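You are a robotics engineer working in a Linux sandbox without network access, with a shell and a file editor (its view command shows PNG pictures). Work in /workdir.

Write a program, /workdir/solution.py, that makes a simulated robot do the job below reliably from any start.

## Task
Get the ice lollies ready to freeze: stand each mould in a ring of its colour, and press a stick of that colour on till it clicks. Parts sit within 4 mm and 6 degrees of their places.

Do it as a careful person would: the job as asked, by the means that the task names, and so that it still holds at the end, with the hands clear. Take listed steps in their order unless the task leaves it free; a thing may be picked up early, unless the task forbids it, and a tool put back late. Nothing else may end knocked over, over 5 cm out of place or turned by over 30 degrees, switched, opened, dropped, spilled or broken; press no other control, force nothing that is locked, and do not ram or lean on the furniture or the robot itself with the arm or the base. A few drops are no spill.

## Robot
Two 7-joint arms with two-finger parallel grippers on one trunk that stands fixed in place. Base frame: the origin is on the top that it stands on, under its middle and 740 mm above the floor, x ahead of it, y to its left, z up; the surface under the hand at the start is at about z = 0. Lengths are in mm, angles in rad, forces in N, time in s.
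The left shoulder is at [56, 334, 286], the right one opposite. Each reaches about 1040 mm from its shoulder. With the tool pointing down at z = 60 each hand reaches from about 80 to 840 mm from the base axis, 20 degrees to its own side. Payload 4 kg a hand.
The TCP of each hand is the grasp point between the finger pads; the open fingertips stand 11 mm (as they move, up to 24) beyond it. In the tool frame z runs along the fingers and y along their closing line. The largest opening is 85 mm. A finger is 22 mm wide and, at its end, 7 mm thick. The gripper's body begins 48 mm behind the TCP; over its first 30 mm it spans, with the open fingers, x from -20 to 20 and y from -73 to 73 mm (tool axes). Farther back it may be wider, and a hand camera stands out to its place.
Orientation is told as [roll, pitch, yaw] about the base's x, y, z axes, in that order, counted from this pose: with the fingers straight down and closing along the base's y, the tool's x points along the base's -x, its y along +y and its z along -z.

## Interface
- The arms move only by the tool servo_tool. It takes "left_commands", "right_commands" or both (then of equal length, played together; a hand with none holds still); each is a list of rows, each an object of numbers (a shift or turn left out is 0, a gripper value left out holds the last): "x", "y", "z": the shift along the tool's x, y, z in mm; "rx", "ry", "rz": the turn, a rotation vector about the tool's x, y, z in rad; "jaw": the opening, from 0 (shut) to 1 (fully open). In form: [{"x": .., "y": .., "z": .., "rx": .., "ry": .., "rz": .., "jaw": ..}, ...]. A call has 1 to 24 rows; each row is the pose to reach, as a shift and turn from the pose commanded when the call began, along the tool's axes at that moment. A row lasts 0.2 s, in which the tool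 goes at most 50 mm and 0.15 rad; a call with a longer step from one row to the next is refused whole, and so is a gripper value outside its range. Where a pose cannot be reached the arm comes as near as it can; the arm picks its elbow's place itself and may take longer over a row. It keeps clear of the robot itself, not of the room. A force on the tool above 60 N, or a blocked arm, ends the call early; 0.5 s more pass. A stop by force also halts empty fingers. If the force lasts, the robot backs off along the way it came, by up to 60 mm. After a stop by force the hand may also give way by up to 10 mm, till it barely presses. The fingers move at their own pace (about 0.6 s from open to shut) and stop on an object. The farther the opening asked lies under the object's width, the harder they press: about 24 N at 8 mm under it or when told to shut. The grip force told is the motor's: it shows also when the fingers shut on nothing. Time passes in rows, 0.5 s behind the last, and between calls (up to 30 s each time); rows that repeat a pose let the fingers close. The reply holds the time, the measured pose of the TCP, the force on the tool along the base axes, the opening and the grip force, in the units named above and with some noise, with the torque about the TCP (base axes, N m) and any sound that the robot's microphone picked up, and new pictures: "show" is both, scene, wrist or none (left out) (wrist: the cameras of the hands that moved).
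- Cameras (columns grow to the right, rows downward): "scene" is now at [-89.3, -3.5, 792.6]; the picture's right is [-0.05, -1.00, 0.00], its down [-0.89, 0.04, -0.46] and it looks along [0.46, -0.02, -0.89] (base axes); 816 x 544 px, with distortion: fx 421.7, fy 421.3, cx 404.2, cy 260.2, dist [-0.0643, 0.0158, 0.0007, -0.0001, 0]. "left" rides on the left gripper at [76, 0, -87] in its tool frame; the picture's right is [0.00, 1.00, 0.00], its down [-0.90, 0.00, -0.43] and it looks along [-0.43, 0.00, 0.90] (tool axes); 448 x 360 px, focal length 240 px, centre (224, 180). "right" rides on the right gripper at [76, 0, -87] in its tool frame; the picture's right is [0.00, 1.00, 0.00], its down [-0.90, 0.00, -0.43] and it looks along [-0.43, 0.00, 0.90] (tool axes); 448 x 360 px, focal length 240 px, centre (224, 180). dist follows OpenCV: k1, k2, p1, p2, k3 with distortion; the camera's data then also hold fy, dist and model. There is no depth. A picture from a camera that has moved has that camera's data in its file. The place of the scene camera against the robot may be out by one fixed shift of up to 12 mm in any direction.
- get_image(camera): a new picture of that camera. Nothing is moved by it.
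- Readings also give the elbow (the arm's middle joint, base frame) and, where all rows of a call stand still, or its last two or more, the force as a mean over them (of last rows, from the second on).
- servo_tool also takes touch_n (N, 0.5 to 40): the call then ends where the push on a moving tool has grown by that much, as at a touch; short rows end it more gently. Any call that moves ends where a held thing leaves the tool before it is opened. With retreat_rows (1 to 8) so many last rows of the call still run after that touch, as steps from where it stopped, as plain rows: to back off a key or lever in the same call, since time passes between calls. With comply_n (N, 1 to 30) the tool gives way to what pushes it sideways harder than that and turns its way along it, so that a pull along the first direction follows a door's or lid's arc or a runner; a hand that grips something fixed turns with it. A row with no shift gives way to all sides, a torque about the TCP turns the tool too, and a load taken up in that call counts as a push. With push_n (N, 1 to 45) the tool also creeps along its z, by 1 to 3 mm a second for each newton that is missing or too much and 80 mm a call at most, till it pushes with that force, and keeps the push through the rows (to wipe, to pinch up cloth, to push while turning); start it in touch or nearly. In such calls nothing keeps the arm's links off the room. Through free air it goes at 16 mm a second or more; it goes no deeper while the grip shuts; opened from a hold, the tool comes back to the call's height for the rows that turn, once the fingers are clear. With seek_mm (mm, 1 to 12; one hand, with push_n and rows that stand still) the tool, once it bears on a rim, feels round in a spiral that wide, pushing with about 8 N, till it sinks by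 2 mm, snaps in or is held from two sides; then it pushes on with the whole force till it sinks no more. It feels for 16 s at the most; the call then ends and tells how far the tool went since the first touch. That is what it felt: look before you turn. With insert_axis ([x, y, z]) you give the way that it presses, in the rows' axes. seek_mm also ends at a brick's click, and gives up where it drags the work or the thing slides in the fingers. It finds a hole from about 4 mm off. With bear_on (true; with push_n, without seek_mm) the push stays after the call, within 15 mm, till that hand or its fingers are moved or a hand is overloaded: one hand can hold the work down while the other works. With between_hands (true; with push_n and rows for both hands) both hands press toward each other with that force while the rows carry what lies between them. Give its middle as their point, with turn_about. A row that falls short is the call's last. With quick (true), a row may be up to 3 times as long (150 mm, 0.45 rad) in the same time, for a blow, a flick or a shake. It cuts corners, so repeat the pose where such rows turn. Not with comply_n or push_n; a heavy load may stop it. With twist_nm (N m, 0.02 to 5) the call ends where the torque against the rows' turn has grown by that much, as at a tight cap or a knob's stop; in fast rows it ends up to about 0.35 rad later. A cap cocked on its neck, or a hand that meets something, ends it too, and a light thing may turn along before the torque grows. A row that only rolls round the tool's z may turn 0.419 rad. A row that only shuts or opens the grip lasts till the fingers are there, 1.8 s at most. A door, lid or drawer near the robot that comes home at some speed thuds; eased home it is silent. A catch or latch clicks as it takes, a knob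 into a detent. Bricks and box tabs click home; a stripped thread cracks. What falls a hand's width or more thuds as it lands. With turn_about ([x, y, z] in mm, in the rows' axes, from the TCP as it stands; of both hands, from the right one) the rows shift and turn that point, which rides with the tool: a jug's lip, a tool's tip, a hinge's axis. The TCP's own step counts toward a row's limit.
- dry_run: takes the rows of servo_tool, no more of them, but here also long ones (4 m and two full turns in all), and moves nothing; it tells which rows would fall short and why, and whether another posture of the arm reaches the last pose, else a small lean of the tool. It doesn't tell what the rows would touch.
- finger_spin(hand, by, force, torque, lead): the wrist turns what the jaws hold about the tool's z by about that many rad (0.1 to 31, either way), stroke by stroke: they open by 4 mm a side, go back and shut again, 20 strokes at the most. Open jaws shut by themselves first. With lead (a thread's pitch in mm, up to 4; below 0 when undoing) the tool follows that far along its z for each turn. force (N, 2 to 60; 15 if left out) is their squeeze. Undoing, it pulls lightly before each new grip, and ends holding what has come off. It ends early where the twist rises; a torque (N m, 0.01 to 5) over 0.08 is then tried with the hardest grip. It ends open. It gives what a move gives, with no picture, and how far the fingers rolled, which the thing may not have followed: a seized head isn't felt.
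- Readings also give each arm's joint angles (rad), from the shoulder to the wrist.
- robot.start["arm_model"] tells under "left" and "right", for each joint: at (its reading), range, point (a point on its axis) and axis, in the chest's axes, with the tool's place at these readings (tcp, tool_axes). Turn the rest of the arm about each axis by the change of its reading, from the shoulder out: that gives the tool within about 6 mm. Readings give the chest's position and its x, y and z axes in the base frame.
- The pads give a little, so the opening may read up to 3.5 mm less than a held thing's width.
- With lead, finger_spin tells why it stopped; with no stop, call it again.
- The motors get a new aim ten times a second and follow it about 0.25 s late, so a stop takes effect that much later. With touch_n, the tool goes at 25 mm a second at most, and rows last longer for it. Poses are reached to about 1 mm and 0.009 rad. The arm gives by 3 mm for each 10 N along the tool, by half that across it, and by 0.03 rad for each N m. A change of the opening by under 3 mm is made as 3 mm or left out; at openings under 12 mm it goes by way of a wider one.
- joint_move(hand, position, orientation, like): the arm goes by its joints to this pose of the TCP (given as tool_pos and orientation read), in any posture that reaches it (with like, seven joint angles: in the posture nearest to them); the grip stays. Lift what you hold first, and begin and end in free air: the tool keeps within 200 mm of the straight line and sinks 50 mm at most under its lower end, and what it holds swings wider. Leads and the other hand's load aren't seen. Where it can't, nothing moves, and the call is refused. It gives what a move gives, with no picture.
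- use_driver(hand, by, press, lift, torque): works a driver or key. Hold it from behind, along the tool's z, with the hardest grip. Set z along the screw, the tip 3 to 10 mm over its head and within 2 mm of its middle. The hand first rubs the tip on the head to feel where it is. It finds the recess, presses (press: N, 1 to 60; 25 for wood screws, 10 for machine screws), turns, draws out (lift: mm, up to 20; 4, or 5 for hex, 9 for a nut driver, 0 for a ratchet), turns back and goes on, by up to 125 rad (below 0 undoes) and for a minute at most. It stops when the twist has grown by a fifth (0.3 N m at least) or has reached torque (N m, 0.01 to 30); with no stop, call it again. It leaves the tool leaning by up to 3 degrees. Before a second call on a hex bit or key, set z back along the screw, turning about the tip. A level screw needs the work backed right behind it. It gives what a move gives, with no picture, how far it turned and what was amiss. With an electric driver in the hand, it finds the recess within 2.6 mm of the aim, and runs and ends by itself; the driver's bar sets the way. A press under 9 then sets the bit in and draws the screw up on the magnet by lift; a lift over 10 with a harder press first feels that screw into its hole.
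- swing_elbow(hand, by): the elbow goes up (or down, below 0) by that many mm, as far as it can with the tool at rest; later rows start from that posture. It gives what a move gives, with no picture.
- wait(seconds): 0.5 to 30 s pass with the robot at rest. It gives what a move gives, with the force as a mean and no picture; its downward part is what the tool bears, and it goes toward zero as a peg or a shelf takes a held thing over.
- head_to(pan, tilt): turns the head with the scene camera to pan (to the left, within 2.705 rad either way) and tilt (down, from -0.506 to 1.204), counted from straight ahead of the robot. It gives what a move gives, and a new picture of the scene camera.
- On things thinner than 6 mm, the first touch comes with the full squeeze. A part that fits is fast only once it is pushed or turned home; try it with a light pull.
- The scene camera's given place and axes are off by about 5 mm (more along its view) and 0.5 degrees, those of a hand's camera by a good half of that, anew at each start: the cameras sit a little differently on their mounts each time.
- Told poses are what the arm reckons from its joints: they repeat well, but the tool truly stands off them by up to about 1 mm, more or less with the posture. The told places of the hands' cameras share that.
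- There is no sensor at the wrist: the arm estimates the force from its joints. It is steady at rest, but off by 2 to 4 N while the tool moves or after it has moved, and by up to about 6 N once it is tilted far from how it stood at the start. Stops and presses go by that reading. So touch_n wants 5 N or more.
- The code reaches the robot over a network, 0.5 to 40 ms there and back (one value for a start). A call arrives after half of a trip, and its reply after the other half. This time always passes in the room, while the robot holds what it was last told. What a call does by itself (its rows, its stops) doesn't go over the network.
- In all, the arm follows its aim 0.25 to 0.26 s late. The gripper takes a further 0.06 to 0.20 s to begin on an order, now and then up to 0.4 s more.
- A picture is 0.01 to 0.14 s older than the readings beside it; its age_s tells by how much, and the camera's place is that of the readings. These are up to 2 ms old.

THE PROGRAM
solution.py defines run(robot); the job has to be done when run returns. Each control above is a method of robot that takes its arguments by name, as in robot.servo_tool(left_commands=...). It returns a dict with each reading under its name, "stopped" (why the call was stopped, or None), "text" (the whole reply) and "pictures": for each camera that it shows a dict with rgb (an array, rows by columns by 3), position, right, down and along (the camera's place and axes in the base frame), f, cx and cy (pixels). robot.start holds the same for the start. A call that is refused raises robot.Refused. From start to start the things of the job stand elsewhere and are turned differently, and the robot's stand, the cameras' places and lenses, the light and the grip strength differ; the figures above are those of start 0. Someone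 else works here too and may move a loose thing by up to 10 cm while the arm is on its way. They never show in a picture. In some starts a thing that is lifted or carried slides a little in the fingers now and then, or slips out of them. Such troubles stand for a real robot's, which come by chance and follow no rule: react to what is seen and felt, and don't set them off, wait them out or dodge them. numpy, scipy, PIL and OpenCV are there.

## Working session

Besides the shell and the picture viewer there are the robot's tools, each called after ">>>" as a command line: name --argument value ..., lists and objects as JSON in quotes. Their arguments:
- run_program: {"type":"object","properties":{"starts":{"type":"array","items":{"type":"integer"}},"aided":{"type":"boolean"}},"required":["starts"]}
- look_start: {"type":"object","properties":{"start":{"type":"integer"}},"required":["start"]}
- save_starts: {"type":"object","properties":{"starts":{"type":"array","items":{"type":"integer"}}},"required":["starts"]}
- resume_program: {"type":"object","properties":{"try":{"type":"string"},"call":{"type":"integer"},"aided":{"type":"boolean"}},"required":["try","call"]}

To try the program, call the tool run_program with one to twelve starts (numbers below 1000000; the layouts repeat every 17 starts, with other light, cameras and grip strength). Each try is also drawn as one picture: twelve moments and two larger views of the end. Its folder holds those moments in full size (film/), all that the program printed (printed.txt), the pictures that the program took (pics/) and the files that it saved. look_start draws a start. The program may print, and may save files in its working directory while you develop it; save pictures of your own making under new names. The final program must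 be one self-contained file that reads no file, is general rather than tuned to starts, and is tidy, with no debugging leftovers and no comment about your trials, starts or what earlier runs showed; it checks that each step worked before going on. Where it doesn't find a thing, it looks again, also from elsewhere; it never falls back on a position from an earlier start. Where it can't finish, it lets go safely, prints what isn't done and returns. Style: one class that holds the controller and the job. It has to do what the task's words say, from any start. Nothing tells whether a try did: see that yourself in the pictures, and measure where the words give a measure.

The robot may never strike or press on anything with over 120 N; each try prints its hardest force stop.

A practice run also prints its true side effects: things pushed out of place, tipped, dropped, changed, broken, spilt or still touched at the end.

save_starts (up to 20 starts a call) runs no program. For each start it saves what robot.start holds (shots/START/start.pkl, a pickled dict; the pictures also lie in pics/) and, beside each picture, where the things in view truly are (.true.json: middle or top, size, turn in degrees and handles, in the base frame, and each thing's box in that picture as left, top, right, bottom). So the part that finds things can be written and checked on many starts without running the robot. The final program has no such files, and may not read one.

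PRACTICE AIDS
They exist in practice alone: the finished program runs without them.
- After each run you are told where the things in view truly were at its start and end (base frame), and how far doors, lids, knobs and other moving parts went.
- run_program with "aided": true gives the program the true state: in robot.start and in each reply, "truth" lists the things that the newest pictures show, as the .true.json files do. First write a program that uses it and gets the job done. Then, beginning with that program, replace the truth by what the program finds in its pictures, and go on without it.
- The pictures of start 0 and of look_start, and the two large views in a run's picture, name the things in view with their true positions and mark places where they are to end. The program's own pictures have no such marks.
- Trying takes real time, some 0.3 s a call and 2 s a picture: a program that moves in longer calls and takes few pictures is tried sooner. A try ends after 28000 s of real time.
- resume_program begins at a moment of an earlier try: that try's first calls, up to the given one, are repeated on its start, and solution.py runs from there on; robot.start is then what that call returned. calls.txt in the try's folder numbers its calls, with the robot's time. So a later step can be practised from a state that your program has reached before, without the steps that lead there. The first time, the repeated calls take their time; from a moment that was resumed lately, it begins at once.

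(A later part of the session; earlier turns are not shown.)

```bash
cd /workdir; python3 -c "
import pickle, numpy as np, cv2
def L(i,c): return pickle.load(open(f'shots/{i}/start.pkl','rb'))['pictures'][c]['rgb'][:,:,::-1].copy()
a=cv2.resize(L(9,'scene')[0:170,250:470],None,fx=4,fy=4,interpolation=cv2.INTER_CUBIC)
b=cv2.resize(L(5,'scene')[240:410,370:590],None,fx=4,fy=4,interpolation=cv2.INTER_CUBIC)
c=cv2.resize(L(3,'right'),(880,707),interpolation=cv2.INTER_CUBIC)
d=cv2.resize(L(4,'left'),(880,707),interpolation=cv2.INTER_CUBIC)
cv2.imwrite('/tmp/a.png',np.vstack([np.hstack([a,b]),np.hstack([c,d])]))
"
```

```text
(no output)
```

View /tmp/a.png

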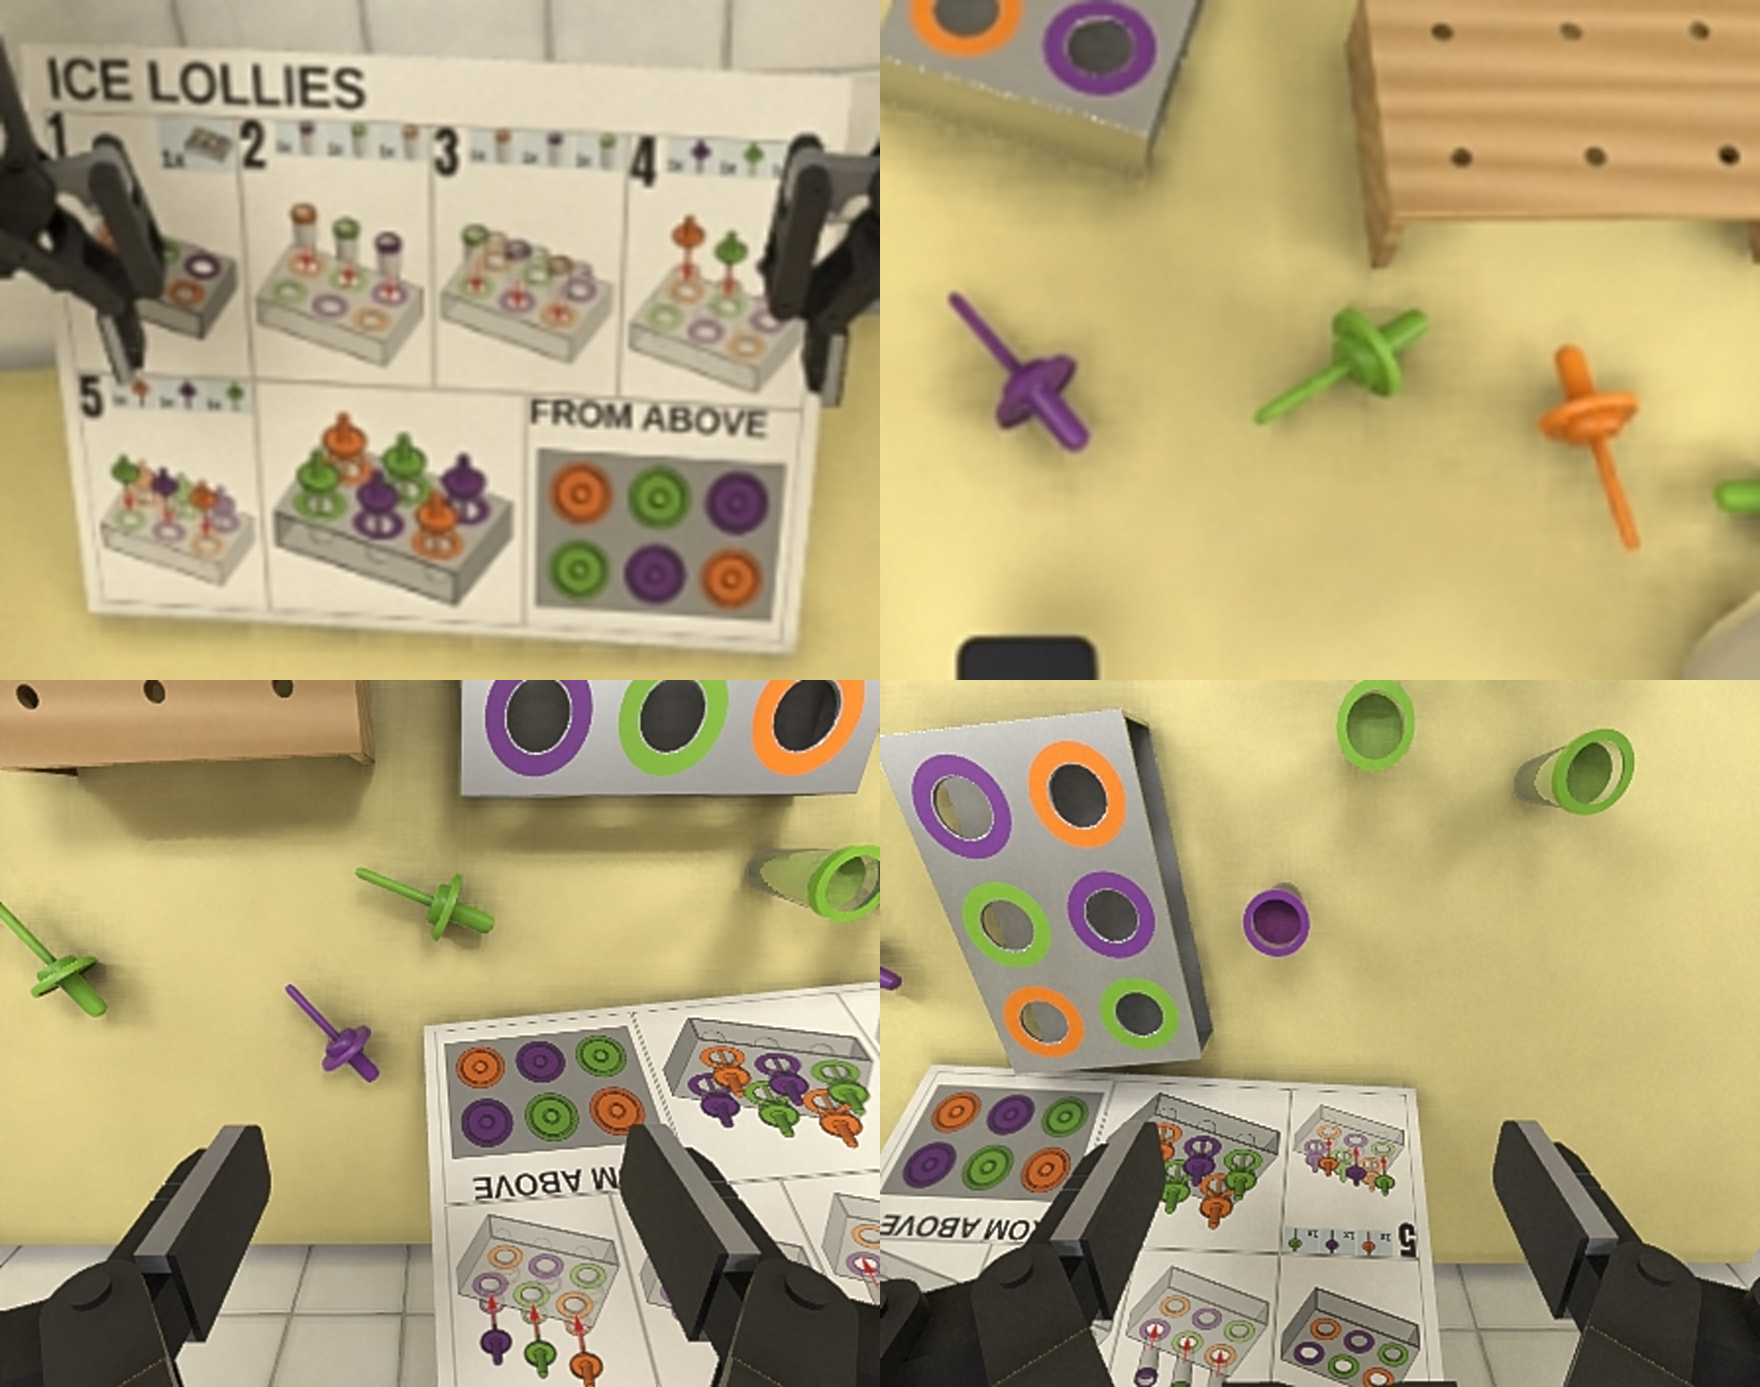

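```bash
mkdir -p /workdir/dev; cd /workdir; cat > dev/probe_lib.py <<'EOF'
import numpy as np, pickle, time, os
from scipy.spatial.transform import Rotation as Rot
R0=np.diag([-1.,1.,-1.])
def pose(r,h):
    return np.array(r[h+'_tool_pos'],float), Rot.from_euler('xyz',r[h+'_orientation']).as_matrix()@R0
def down(yaw,pitch=0.):
    return Rot.from_euler('xyz',[0,pitch,yaw]).as_matrix()@R0
class P:
    def __init__(s,robot):
        s.r=robot; s.last=robot.start; s.cmd={h:pose(s.last,h) for h in('left','right')}; s.log=[]
    def note(s,tag,r):
        s.last=r; s.log.append((tag,r))
    def save(s): pickle.dump(s.log,open('log.pkl','wb'))
    def go(s,h,p,R=None,jaw=None,step=40,tag='',hold=0,**kw):
        p0,Ra=s.cmd[h]; R=Ra if R is None else R; p=np.array(p,float)
        d=Ra.T@(p-p0); w=Rot.from_matrix(Ra.T@R).as_rotvec()
        n=int(max(1,np.ceil(np.linalg.norm(d)/step),np.ceil(np.linalg.norm(w)/0.14)))
        if n+hold>24:
            s.go(h,(p0+p)/2,Ra@Rot.from_rotvec(w/2).as_matrix(),jaw,step); return s.go(h,p,R,jaw,step,tag,hold,**kw)
        rows=[]
        for i in list(range(1,n+1))+[n]*hold:
            a=d*i/n; b=w*i/n
            row=dict(x=a[0],y=a[1],z=a[2],rx=b[0],ry=b[1],rz=b[2])
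            if jaw is not None: row['jaw']=jaw
            rows.append({k:float(v) for k,v in row.items()})
        t=time.time()
        r=s.r.servo_tool(**{h+'_commands':rows},**kw); s.note(tag,r)
        pm,Rm=pose(r,h)
        s.cmd[h]=(p,R) if not r['stopped'] else (pm,Rm)
        print(tag,h,'t',r['t'],'aim',p.round(1),'err',(pm-p).round(1),Rot.from_matrix(Rm@R.T).as_rotvec().round(3),'F',r[h+'_ft_force'],'gap',r[h+'_finger_gap'],r[h+'_grasp_force'],'stop',r['stopped'],'q',r[h+'_joint angles'],'real %.1f'%(time.time()-t))
        return r
EOF
cat dev/probe_lib.py > solution.py; cat >> solution.py <<'EOF'
def run(robot):
    s=P(robot)
    print([m for m in dir(robot) if not m.startswith('_')])
    print(robot.start['truth'][:2] if isinstance(robot.start['truth'],list) else robot.start['truth'])
    # close looks at a stick
    r=s.go('right',[260,-306,200],down(0),tag='stick_top',show='wrist'); print(r['text']); print(r.keys())
    s.go('right',[260,-306,90],down(0),tag='stick_close',show='wrist')
    s.go('right',[260,-306,200],down(0))
    s.go('right',[350,12,200],down(0),tag='stand',show='wrist')
    s.go('right',[350,12,110],down(0),tag='stand_close',show='wrist')
    s.go('right',[350,12,250],down(0))
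    s.go('right',[350,-250,250],down(0))
    s.go('right',[350,-270,130],down(0),tag='holder',show='wrist')
    s.go('right',[350,-250,300],down(0))
    s.go('left',[351,415,200],down(0),tag='mould',show='wrist')
    s.go('left',[351,415,110],down(0),tag='mould_close',show='wrist')
    s.go('left',[351,415,70],down(0),tag='mould_in',show='wrist')
    r=s.go('left',[351,415,70],down(0),jaw=0.3,hold=3,tag='mould_grip',show='wrist'); print(r['text'])
    s.go('left',[351,415,170],down(0),tag='mould_lift',show='both')
    print(robot.dry_run(left_commands=[dict(x=-900.)]))
    s.go('left',[316,84,170],down(0),tag='over_ring',show='both')
    r=s.go('left',[316,84,60],down(0),tag='in_ring',show='both',touch_n=8); print(r['text'])
    s.save()
EOF
```

```text
(no output)
```

>>> run_program --starts '[0]' --aided true

```text
start 0: the program ran to its end; ended at 28 s after 17 calls; force stops 0; side effects: lo mould1 is still touched; picture: runs/002_start0/film.png
truly, at the start (base frame, mm): lolly stand middle [350.0, 12.0, 25.0], turned -90.0 degrees; green lolly mould middle [535.0, 195.0, 40.0], turned 37.0 degrees; purple lolly mould middle [351.0, 415.0, 40.0], turned 127.0 degrees; orange lolly mould middle [428.0, 201.0, 40.0], turned -106.0 degrees; orange lolly mould middle [198.0, 207.0, 40.0], turned -14.0 degrees; green lolly mould middle [218.0, 44.0, 40.0], turned -37.0 degrees; purple lolly mould middle [493.0, 96.0, 40.0], turned 120.0 degrees; green lolly stick middle [220.0, -306.0, 23.0], turned -69.0 degrees; purple lolly stick middle [473.0, -303.0, 23.0], turned 2.0 degrees; orange lolly stick middle [166.0, 114.0, 23.0], turned 4.0 degrees; orange lolly stick middle [494.0, -205.0, 23.0], turned -167.0 degrees; green lolly stick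 middle [371.0, -447.0, 23.0], turned 13.0 degrees; purple lolly stick middle [199.0, -137.0, 23.0], turned -156.0 degrees; stick holder middle [340.0, -270.0, 30.0], turned -90.0 degrees; leaflet middle [697.0, -34.0, 133.0], turned -88.0 degrees
truly, at the end (base frame, mm): lolly stand middle [350.0, 12.0, 25.0], turned -90.0 degrees; green lolly mould middle [535.0, 195.0, 40.0], turned 37.0 degrees; purple lolly mould middle [315.0, 83.0, 45.0], turned 128.0 degrees; orange lolly mould middle [428.0, 201.0, 40.0], turned -106.0 degrees; orange lolly mould middle [198.0, 207.0, 40.0], turned -14.0 degrees; green lolly mould middle [218.0, 44.0, 40.0], turned -37.0 degrees; purple lolly mould middle [493.0, 96.0, 40.0], turned 120.0 degrees; green lolly stick middle [220.0, -306.0, 23.0], turned -69.0 degrees; purple lolly stick middle [473.0, -303.0, 23.0], turned 2.0 degrees; orange lolly stick middle [166.0, 114.0, 23.0], turned 4.0 degrees; orange lolly stick middle [494.0, -205.0, 23.0], turned -167.0 degrees; green lolly stick middle [371.0, -447.0, 23.0], turned 13.0 degrees; purple lolly stick middle [199.0, -137.0, 23.0], turned -156.0 degrees; stick holder middle [340.0, -270.0, 30.0], turned -90.0 degrees; leaflet middle [697.0, -34.0, 133.0], turned -88.0 degrees
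reen lolly stick', 'centre': [220.0, -306.0, 23.0], 'size': [46.0, 46.0, 97.0], 'yaw': -69.0, 'tilt': 90, 'foot_top_z': [0.0, 46.0]}, {'name': 'purple lolly stick', 'centre': [473.0, -303.0, 23.0], 'size': [46.0, 46.0, 97.0], 'yaw': 2.0, 'tilt': 90, 'foot_top_z': [0.0, 46.0]}, {'name': 'orange lolly stick', 'centre': [166.0, 114.0, 23.0], 'size': [46.0, 46.0, 97.0], 'yaw': 4.0, 'tilt': 90, 'foot_top_z': [0.0, 46.0]}, {'name': 'orange lolly stick', 'centre': [494.0, -205.0, 23.0], 'size': [46.0, 46.0, 97.0], 'yaw': -167.0, 'tilt': 90, 'foot_top_z': [0.0, 46.0]}, {'name': 'green lolly stick', 'centre': [371.0, -447.0, 23.0], 'size': [46.0, 46.0, 97.0], 'yaw': 13.0, 'tilt': 90, 'foot_top_z': [0.0, 46.0]}, {'name': 'purple lolly stick', 'centre': [199.0, -137.0, 23.0], 'size': [46.0, 46.0, 97.0], 'yaw': -156.0, 'tilt': 90, 'foot_top_z': [0.0, 46.0]}, {'name': 'stick holder', 'centre': [340.0, -270.0, 30.0], 'size': [200.0, 130.0, 60.0], 'yaw': -90.0, 'tilt': 0, 'foot_top_z': [0.0, 60.0]}], 'pictures': {}}
over_ring left t 23.6 aim [316.  84. 170.] err [ 0.  -0.3  0.1] [ 0.002  0.003 -0.005] F [-0.5, -0.1, 0.6] gap 38.0 23.9 stop None q [-0.056, 0.586, -1.19, 1.979, 0.642, 1.026, 1.707] real 2.2
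in_ring left t 28.3 aim [316.  84.  60.] err [-0.6 -1.  14.6] [ 0.     0.003 -0.005] F [0.5, -1.2, 1.9] gap 38.0 23.4 stop stopped in row 3 (left hand): the force on the tool changed by as much as was asked; the commanded pose now lies on the row's line, as far along as the tool got q [0.108, 0.73, -0.96, 2.103, 0.878, 0.784, 1.511] real 4.4
t: 28.3
left_tool_pos: [315.4, 83.0, 74.6]
left_orientation: [0.0, 0.003, -0.005]
left_ft_force: [0.5, -1.2, 1.9]
left_torque: [0.03, 0.0, 0.07]
left_finger_gap: 38.0
left_grasp_force: 23.4
left_joint angles: [0.108, 0.73, -0.96, 2.103, 0.878, 0.784, 1.511]
left_elbow: [335.9, 308.0, 603.2]
right_tool_pos: [349.9, -249.9, 319.8]
right_orientation: [0.002, 0.0, -0.002]
right_ft_force: [-0.2, 0.7, 0.1]
right_torque: [-0.09, -0.09, 0.0]
right_finger_gap: 85.2
right_grasp_force: 0.1
right_joint angles: [-0.002, -0.002, -0.262, 1.82, -0.003, 1.323, 2.88]
right_elbow: [58.2, -335.8, 706.9]
left joints allow a turn about the tool's z of: [1.92, -6.283]
chest position: [-0.0, 0.0, 285.9]
chest axes: [[1.0, 0.0, 0.0], [0.0, 1.0, 0.0], [0.0, 0.0, 1.0]]
head pan, tilt: [-0.049, 1.093]
stopped in row 3 (left hand): the force on the tool changed by as much as was asked; the commanded pose now lies on the row's line, as far along as the tool got
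```

```bash
cd /workdir/runs/002_start0; ls . pics film; cat calls.txt | cut -c1-200; cut -c1-420 printed.txt | head -90
```

```text
.:
calls.txt
film
film.png
log.pkl
pics
printed.txt
solution.py

film:
00_0s.png
01_7s.png
02_7s.png
03_13s.png
04_18s.png
05_18s.png
06_21s.png
07_21s.png
08_24s.png
09_28s.png
10_28s.png
11_28s.png

pics:
000_left.json
000_left.png
000_right.json
000_right.png
000_scene.json
000_scene.png
001_right.json
001_right.png
002_right.json
002_right.png
004_right.json
004_right.png
006_right.json
006_right.png
009_right.json
009_right.png
012_left.json
012_left.png
013_left.json
013_left.png
014_left.json
014_left.png
016_left.json
016_left.png
017_left.json
017_left.png
017_scene.json
017_scene.png
019_left.json
019_left.png
019_scene.json
019_scene.png
020_left.json
020_left.png
020_scene.json
020_scene.png
1 2.3 s servo_tool
2 3.9 s servo_tool
3 5.0 s servo_tool
4 7.5 s servo_tool
5 8.6 s servo_tool
6 9.9 s servo_tool
7 11.8 s servo_tool
8 13.1 s servo_tool
9 14.6 s servo_tool
10 16.3 s servo_tool
11 17.6 s servo_tool
12 18.3 s servo_tool
13 20.2 s servo_tool
14 21.3 s servo_tool
15 21.3 s dry_run
16 23.6 s servo_tool
17 28.3 s servo_tool
['Refused', 'start']
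[{'name': 'lolly stand', 'centre': [350.0, 12.0, 25.0], 'size': [220.0, 144.0, 50.0], 'yaw': -90.0, 'tilt': 0, 'foot_top_z': [0.0, 50.0]}, {'name': 'green lolly mould', 'centre': [535.0, 195.0, 40.0], 'size': [39.0, 39.0, 80.0], 'yaw': 37.0, 'tilt': 0, 'foot_top_z': [0.0, 80.0]}]
stick_top right t 2.3 aim [ 260. -306.  200.] err [-1.  0.  0.] [ 0.003 -0.    -0.002] F [-0.3, -0.4, -1.1] gap 85.2 0.0 stop None q [0.216, -0.115, 0.098, 2.353, 0.01, 0.902, 3.014] real 1.2
t: 2.3
left_tool_pos: [447.7, 309.4, 345.4]
left_orientation: [-0.002, -0.002, 0.003]
left_ft_force: [0.0, 0.0, -0.2]
left_torque: [0.01, 0.0, 0.0]
left_finger_gap: 85.2
left_grasp_force: 0.0
left_joint angles: [-0.84, 0.564, -1.503, 1.503, 0.562, 1.59, 2.501]
left_elbow: [198.1, 501.0, 645.1]
right_tool_pos: [259.0, -306.0, 200.0]
right_orientation: [0.003, 0.0, -0.002]
right_ft_force: [-0.3, -0.4, -1.1]
right_torque: [0.11, -0.06, 0.03]
right_finger_gap: 85.2
right_grasp_force: 0.0
right_joint angles: [0.216, -0.115, 0.098, 2.353, 0.01, 0.902, 3.014]
right_elbow: [15.0, -346.2, 704.1]
right joints allow a turn about the tool's z of: [6.283, 0.0]
chest position: [-0.0, 0.0, 285.9]
chest axes: [[1.0, -0.0001, 0.0], [0.0001, 1.0, 0.0], [0.0, 0.0, 1.0]]
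head pan, tilt: [-0.049, 1.093]
dict_keys(['stopped', 'text', 't', 'left_tool_pos', 'left_orientation', 'left_ft_force', 'left_torque', 'left_finger_gap', 'left_grasp_force', 'left_joint angles', 'left_elbow', 'right_tool_pos', 'right_orientation', 'right_ft_force', 'right_torque', 'right_finger_gap', 'right_grasp_force', 'right_joint angles', 'right_elbow', "right joints allow a turn about the tool's z of", 'chest position', 'chest axes', 'head pa
stick_close right t 3.9 aim [ 260. -306.   90.] err [ 0.  -0.5 19.7] [ 0.001  0.001 -0.002] F [0.5, -0.8, 0.4] gap 85.2 0.1 stop None q [-0.079, 0.161, -0.209, 2.529, 0.07, 0.457, 2.95] real 0.9
 right t 5.0 aim [ 260. -306.  200.] err [-0.2  0.1 20.3] [ 0.001 -0.002 -0.002] F [0.7, -0.3, -2.0] gap 85.2 0.0 stop None q [-0.014, -0.148, -0.106, 2.297, -0.021, 0.99, 3.061] real 0.5
stand right t 7.5 aim [350.  12. 200.] err [-0.3  0.5 19.9] [0.    0.001 0.   ] F [0.6, -0.1, -1.2] gap 85.2 0.0 stop None q [0.559, 0.456, -0.449, 1.616, 0.211, 1.121, 2.08] real 1.2
stand_close right t 8.6 aim [350.  12. 110.] err [-0.2  0.2 19.8] [ 0.001  0.001 -0.002] F [0.2, 0.0, -1.4] gap 85.2 0.0 stop None q [0.602, 0.572, -0.387, 1.754, 0.269, 0.867, 2.032] real 0.8
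 right t 9.9 aim [350.  12. 250.] err [-1.  -0.2 20.2] [ 0.005 -0.    -0.002] F [-0.7, -1.1, -0.3] gap 85.2 0.0 stop None q [0.546, 0.403, -0.464, 1.52, 0.182, 1.258, 2.107] real 0.6
 right t 11.8 aim [ 350. -250.  250.] err [-0.6 -0.6 19.7] [ 0.007 -0.    -0.002] F [0.6, 1.1, 0.2] gap 85.2 0.0 stop None q [-0.037, 0.038, -0.304, 1.95, 0.005, 1.152, 2.871] real 0.8
holder right t 13.1 aim [ 350. -270.  130.] err [-0.5  0.3 19.1] [ 0.004  0.002 -0.002] F [0.5, -0.6, -0.3] gap 85.2 0.0 stop None q [0.002, 0.23, -0.23, 2.206, 0.073, 0.716, 2.859] real 0.8
 right t 14.6 aim [ 350. -250.  300.] err [-0.4  0.1 20.2] [ 0.003 -0.002 -0.001] F [-0.3, 1.0, 0.2] gap 85.2 0.0 stop None q [-0.002, -0.003, -0.264, 1.822, -0.003, 1.323, 2.88] real 0.8
mould left t 16.3 aim [351. 415. 200.] err [-0.2 -0.8 -0.7] [-0.003 -0.002  0.004] F [1.3, -0.5, 2.9] gap 85.2 0.0 stop None q [-1.337, 0.675, -1.604, 2.079, 0.733, 1.197, 2.546] real 0.9
mould_close left t 17.6 aim [351. 415. 110.] err [-0.1 -0.3 -0.4] [-0.002  0.003 -0.003] F [0.6, -0.4, 1.2] gap 85.2 0.0 stop None q [-1.166, 0.778, -1.344, 2.22, 0.963, 0.983, 2.377] real 0.8
mould_in left t 18.3 aim [351. 415.  70.] err [-0.6 -0.8 -0.2] [-0.002  0.003 -0.003] F [0.5, -0.1, 1.9] gap 85.2 0.0 stop None q [-1.087, 0.836, -1.216, 2.267, 1.101, 0.894, 2.272] real 0.5
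mould_grip left t 20.2 aim [351. 415.  70.] err [-0.6 -0.8  0. ] [ 0.     0.003 -0.005] F [0.3, 0.2, 2.1] gap 38.0 23.4 stop None q [-1.087, 0.836, -1.216, 2.267, 1.101, 0.894, 2.272] real 1.4
t: 20.2
left_tool_pos: [350.4, 414.2, 70.0]
left_orientation: [0.0, 0.003, -0.005]
left_ft_force: [0.3, 0.2, 2.1]
left_mean force: [0.39, 0.23, 2.08]
left_torque: [0.06, 0.06, 0.04]
left_finger_gap: 38.0
left_grasp_force: 23.4
left_joint angles: [-1.087, 0.836, -1.216, 2.267, 1.101, 0.894, 2.272]
left_elbow: [195.0, 606.9, 571.9]
right_tool_pos: [349.9, -249.9, 319.8]
right_orientation: [0.002, 0.0, -0.001]
right_ft_force: [-0.1, 0.8, 0.2]
right_mean force: [-0.15, 0.82, 0.2]
right_torque: [-0.12, -0.08, -0.02]
right_finger_gap: 85.2
right_grasp_force: 0.0
right_joint angles: [-0.002, -0.002, -0.262, 1.82, -0.003, 1.323, 2.88]
right_elbow: [58.2, -335.8, 706.9]
left joints allow a turn about the tool's z of: [1.047, -6.283]
chest position: [-0.0, 0.0, 285.9]
chest axes: [[1.0, 0.0, 0.0], [0.0, 1.0, 0.0], [0.0, 0.0, 1.0]]
head pan, tilt: [-0.049, 1.093]
mould_lift left t 21.3 aim [351. 415. 170.] err [-0.5 -0.9  0.1] [ 0.     0.003 -0.005] F [0.1, -0.6, 0.7] gap 38.0 24.2 stop None q [-1.281, 0.691, -1.51, 2.129, 0.785, 1.117, 2.519] real 1.4
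{'stopped': None, 'text': 'left hand would fall short: row 1 (row 1: joint 7 at its end (1 is at the shoulder); short by 498.0 mm and 0.0 rad; no clear posture reaches the last pose from here)', 'left hand would fall short': 'row 1 (row 1: joint 7 at its end (1 is at the shoulder); short by 498.0 mm and 0.0 rad; no clear posture reaches the last pose from here)', 'truth': [{'name': 'lolly stand', 'centre': [350.0, 12
over_ring left t 23.6 aim [316.  84. 170.] err [ 0.  -0.3  0.1] [ 0.002  0.003 -0.005] F [-0.5, -0.1, 0.6] gap 38.0 23.9 stop None q [-0.056, 0.586, -1.19, 1.979, 0.642, 1.026, 1.707] real 2.2
in_ring left t 28.3 aim [316.  84.  60.] err [-0.6 -1.  14.6] [ 0.     0.003 -0.005] F [0.5, -1.2, 1.9] gap 38.0 23.4 stop stopped in row 3 (left hand): the force on the tool changed by as much as was asked; the commanded pose now lies on the row's line, as far along as the tool got q [0.108, 0.73, -0.96, 2.103, 0.878, 0.784, 1.511] real 4.4
t: 28.3
left_tool_pos: [315.4, 83.0, 74.6]
left_orientation: [0.0, 0.003, -0.005]
left_ft_force: [0.5, -1.2, 1.9]
left_torque: [0.03, 0.0, 0.07]
left_finger_gap: 38.0
left_grasp_force: 23.4
left_joint angles: [0.108, 0.73, -0.96, 2.103, 0.878, 0.784, 1.511]
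left_elbow: [335.9, 308.0, 603.2]
right_tool_pos: [349.9, -249.9, 319.8]
right_orientation: [0.002, 0.0, -0.002]
right_ft_force: [-0.2, 0.7, 0.1]
right_torque: [-0.09, -0.09, 0.0]
right_finger_gap: 85.2
right_grasp_force: 0.1
right_joint angles: [-0.002, -0.002, -0.262, 1.82, -0.003, 1.323, 2.88]
right_elbow: [58.2, -335.8, 706.9]
left joints allow a turn about the tool's z of: [1.92, -6.283]
chest position: [-0.0, 0.0, 285.9]
chest axes: [[1.0, 0.0, 0.0], [0.0, 1.0, 0.0], [0.0, 0.0, 1.0]]
head pan, tilt: [-0.049, 1.093]
stopped in row 3 (left hand): the force on the tool changed by as much as was asked; the commanded pose now lies on the row's line, as far along as the tool got
```

```bash
cd /workdir; cat > dev/mont.py <<'EOF'
import sys,cv2,numpy as np
# mont.py out cols scale files...
out,cols,sc=sys.argv[1],int(sys.argv[2]),float(sys.argv[3]); fs=sys.argv[4:]
ims=[]
for f in fs:
    im=cv2.imread(f); im=cv2.resize(im,None,fx=sc,fy=sc,interpolation=cv2.INTER_CUBIC if sc>1 else cv2.INTER_AREA)
    cv2.putText(im,f.split('/')[-1][:-4],(4,14),0,0.5,(0,0,255),1); ims.append(im)
H=max(i.shape[0] for i in ims); W=max(i.shape[1] for i in ims)
ims=[cv2.copyMakeBorder(i,0,H-i.shape[0],0,W-i.shape[1],0) for i in ims]
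while len(ims)%cols: ims.append(ims[0]*0)
cv2.imwrite(out,np.vstack([np.hstack(ims[i:i+cols]) for i in range(0,len(ims),cols)]))
EOF
cd runs/002_start0/pics; python3 /workdir/dev/mont.py /tmp/a.png 3 1.3 002_right.png 006_right.png 009_right.png 012_left.png 013_left.png 014_left.png 017_left.png 019_left.png 020_left.png
```

```text
(no output)
```

View /tmp/a.png

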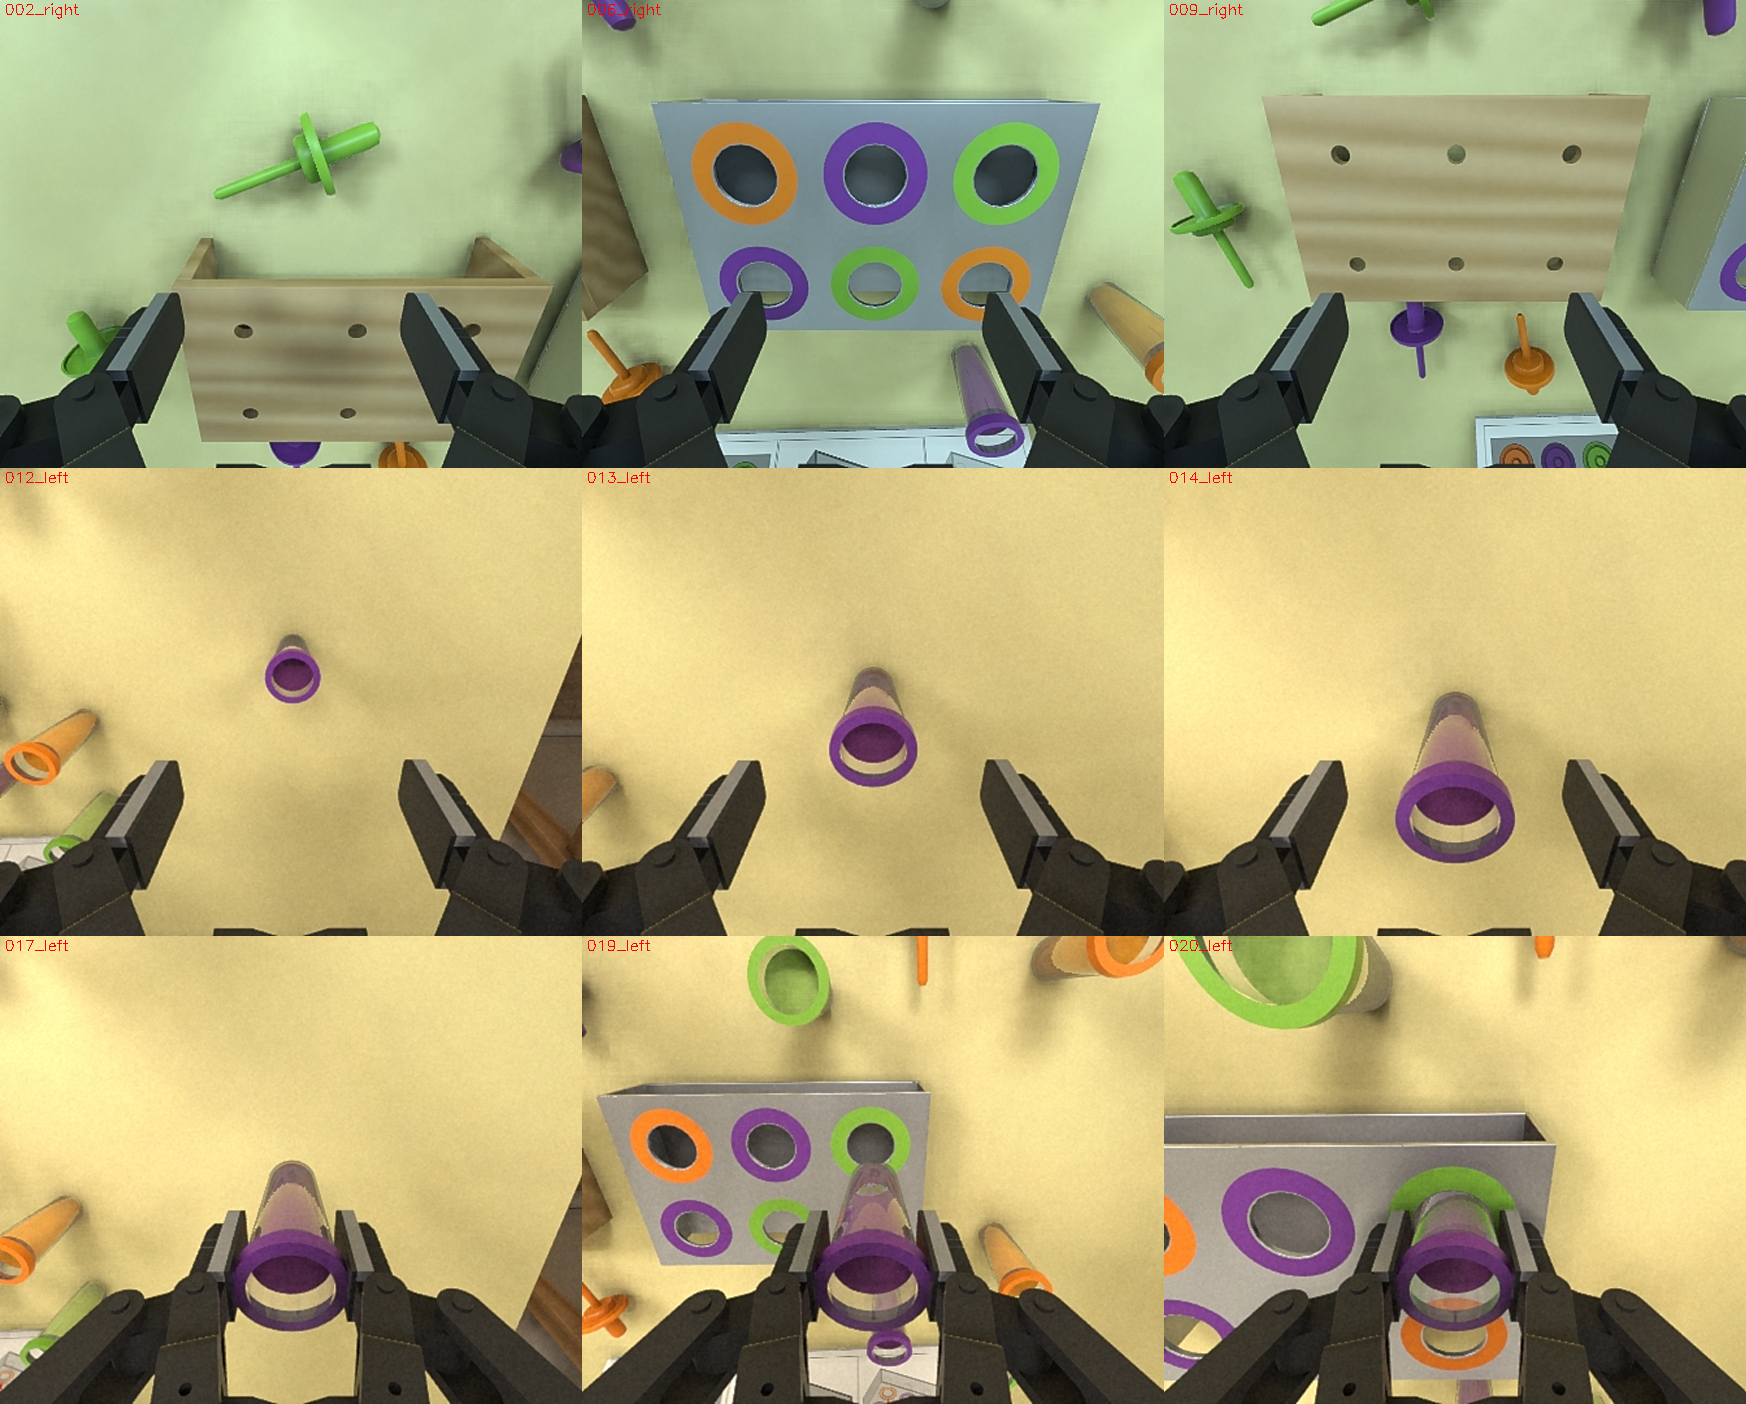

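```bash
cd /workdir; cat > dev/rect.py <<'EOF'
import numpy as np, cv2, pickle
def proj(c,P):
    d=np.asarray(P,float)-c['position']; z=d@c['along']; x=d@c['right']/z; y=d@c['down']/z
    if 'dist' in c:
        k1,k2,p1,p2,k3=c['dist']; r2=x*x+y*y; k=1+k1*r2+k2*r2**2+k3*r2**3
        x,y=x*k+2*p1*x*y+p2*(r2+2*x*x), y*k+p1*(r2+2*y*y)+2*p2*x*y
    return np.stack([c['cx']+c['f']*x,c['cy']+c.get('fy',c['f'])*y],-1)
def rect(c,o,u,v,W,H,s,grid=10):
    a,b=np.meshgrid((np.arange(int(W*s))-W*s/2)/s,(np.arange(int(H*s))-H*s/2)/s)
    P=np.array(o,float)+a[...,None]*np.array(u,float)+b[...,None]*np.array(v,float)
    m=(proj(c,P)-0.5).astype(np.float32)
    im=cv2.remap(c['rgb'][:,:,::-1].copy(),m[...,0],m[...,1],cv2.INTER_CUBIC)
    if grid:
        for k in range(-30,31):
            x=int(W*s/2+k*grid*s); y=int(H*s/2+k*grid*s); col=(0,0,255) if k==0 else (60,60,60)
            o2=im.copy(); cv2.line(o2,(x,0),(x,im.shape[0]),col,1); cv2.line(o2,(0,y),(im.shape[1],y),col,1); im=cv2.addWeighted(im,.6,o2,.4,0)
    return im
EOF
python3 -c "
import sys; sys.path.insert(0,'dev')
from rect import *
L=dict((t,r) for t,r in pickle.load(open('runs/002_start0/log.pkl','rb')))
c=L['stick_close']['pictures']['right']; a=np.radians(-69)
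print(c['position'],c['age_s'])
i1=rect(c,[220,-306,23],[np.cos(a),np.sin(a),0],[-np.sin(a),np.cos(a),0],120,70,7)
c=L['stand_close']['pictures']['right']
i2=rect(c,[350,12,50],[0,1,0],[1,0,0],240,160,3.5)
c=L['holder']['pictures']['right']
i3=rect(c,[340,-270,60],[0,1,0],[1,0,0],240,160,3.5)
c=L['mould_in']['pictures']['left']
i4=rect(c,[351,415,80],[0,1,0],[1,0,0],120,70,7)
cv2.imwrite('/tmp/a.png',np.hstack([np.vstack([i1,i2]),np.vstack([i4,i3])]))
"
```

```text
[ 184.9 -306.3  196.3] 0.102
```

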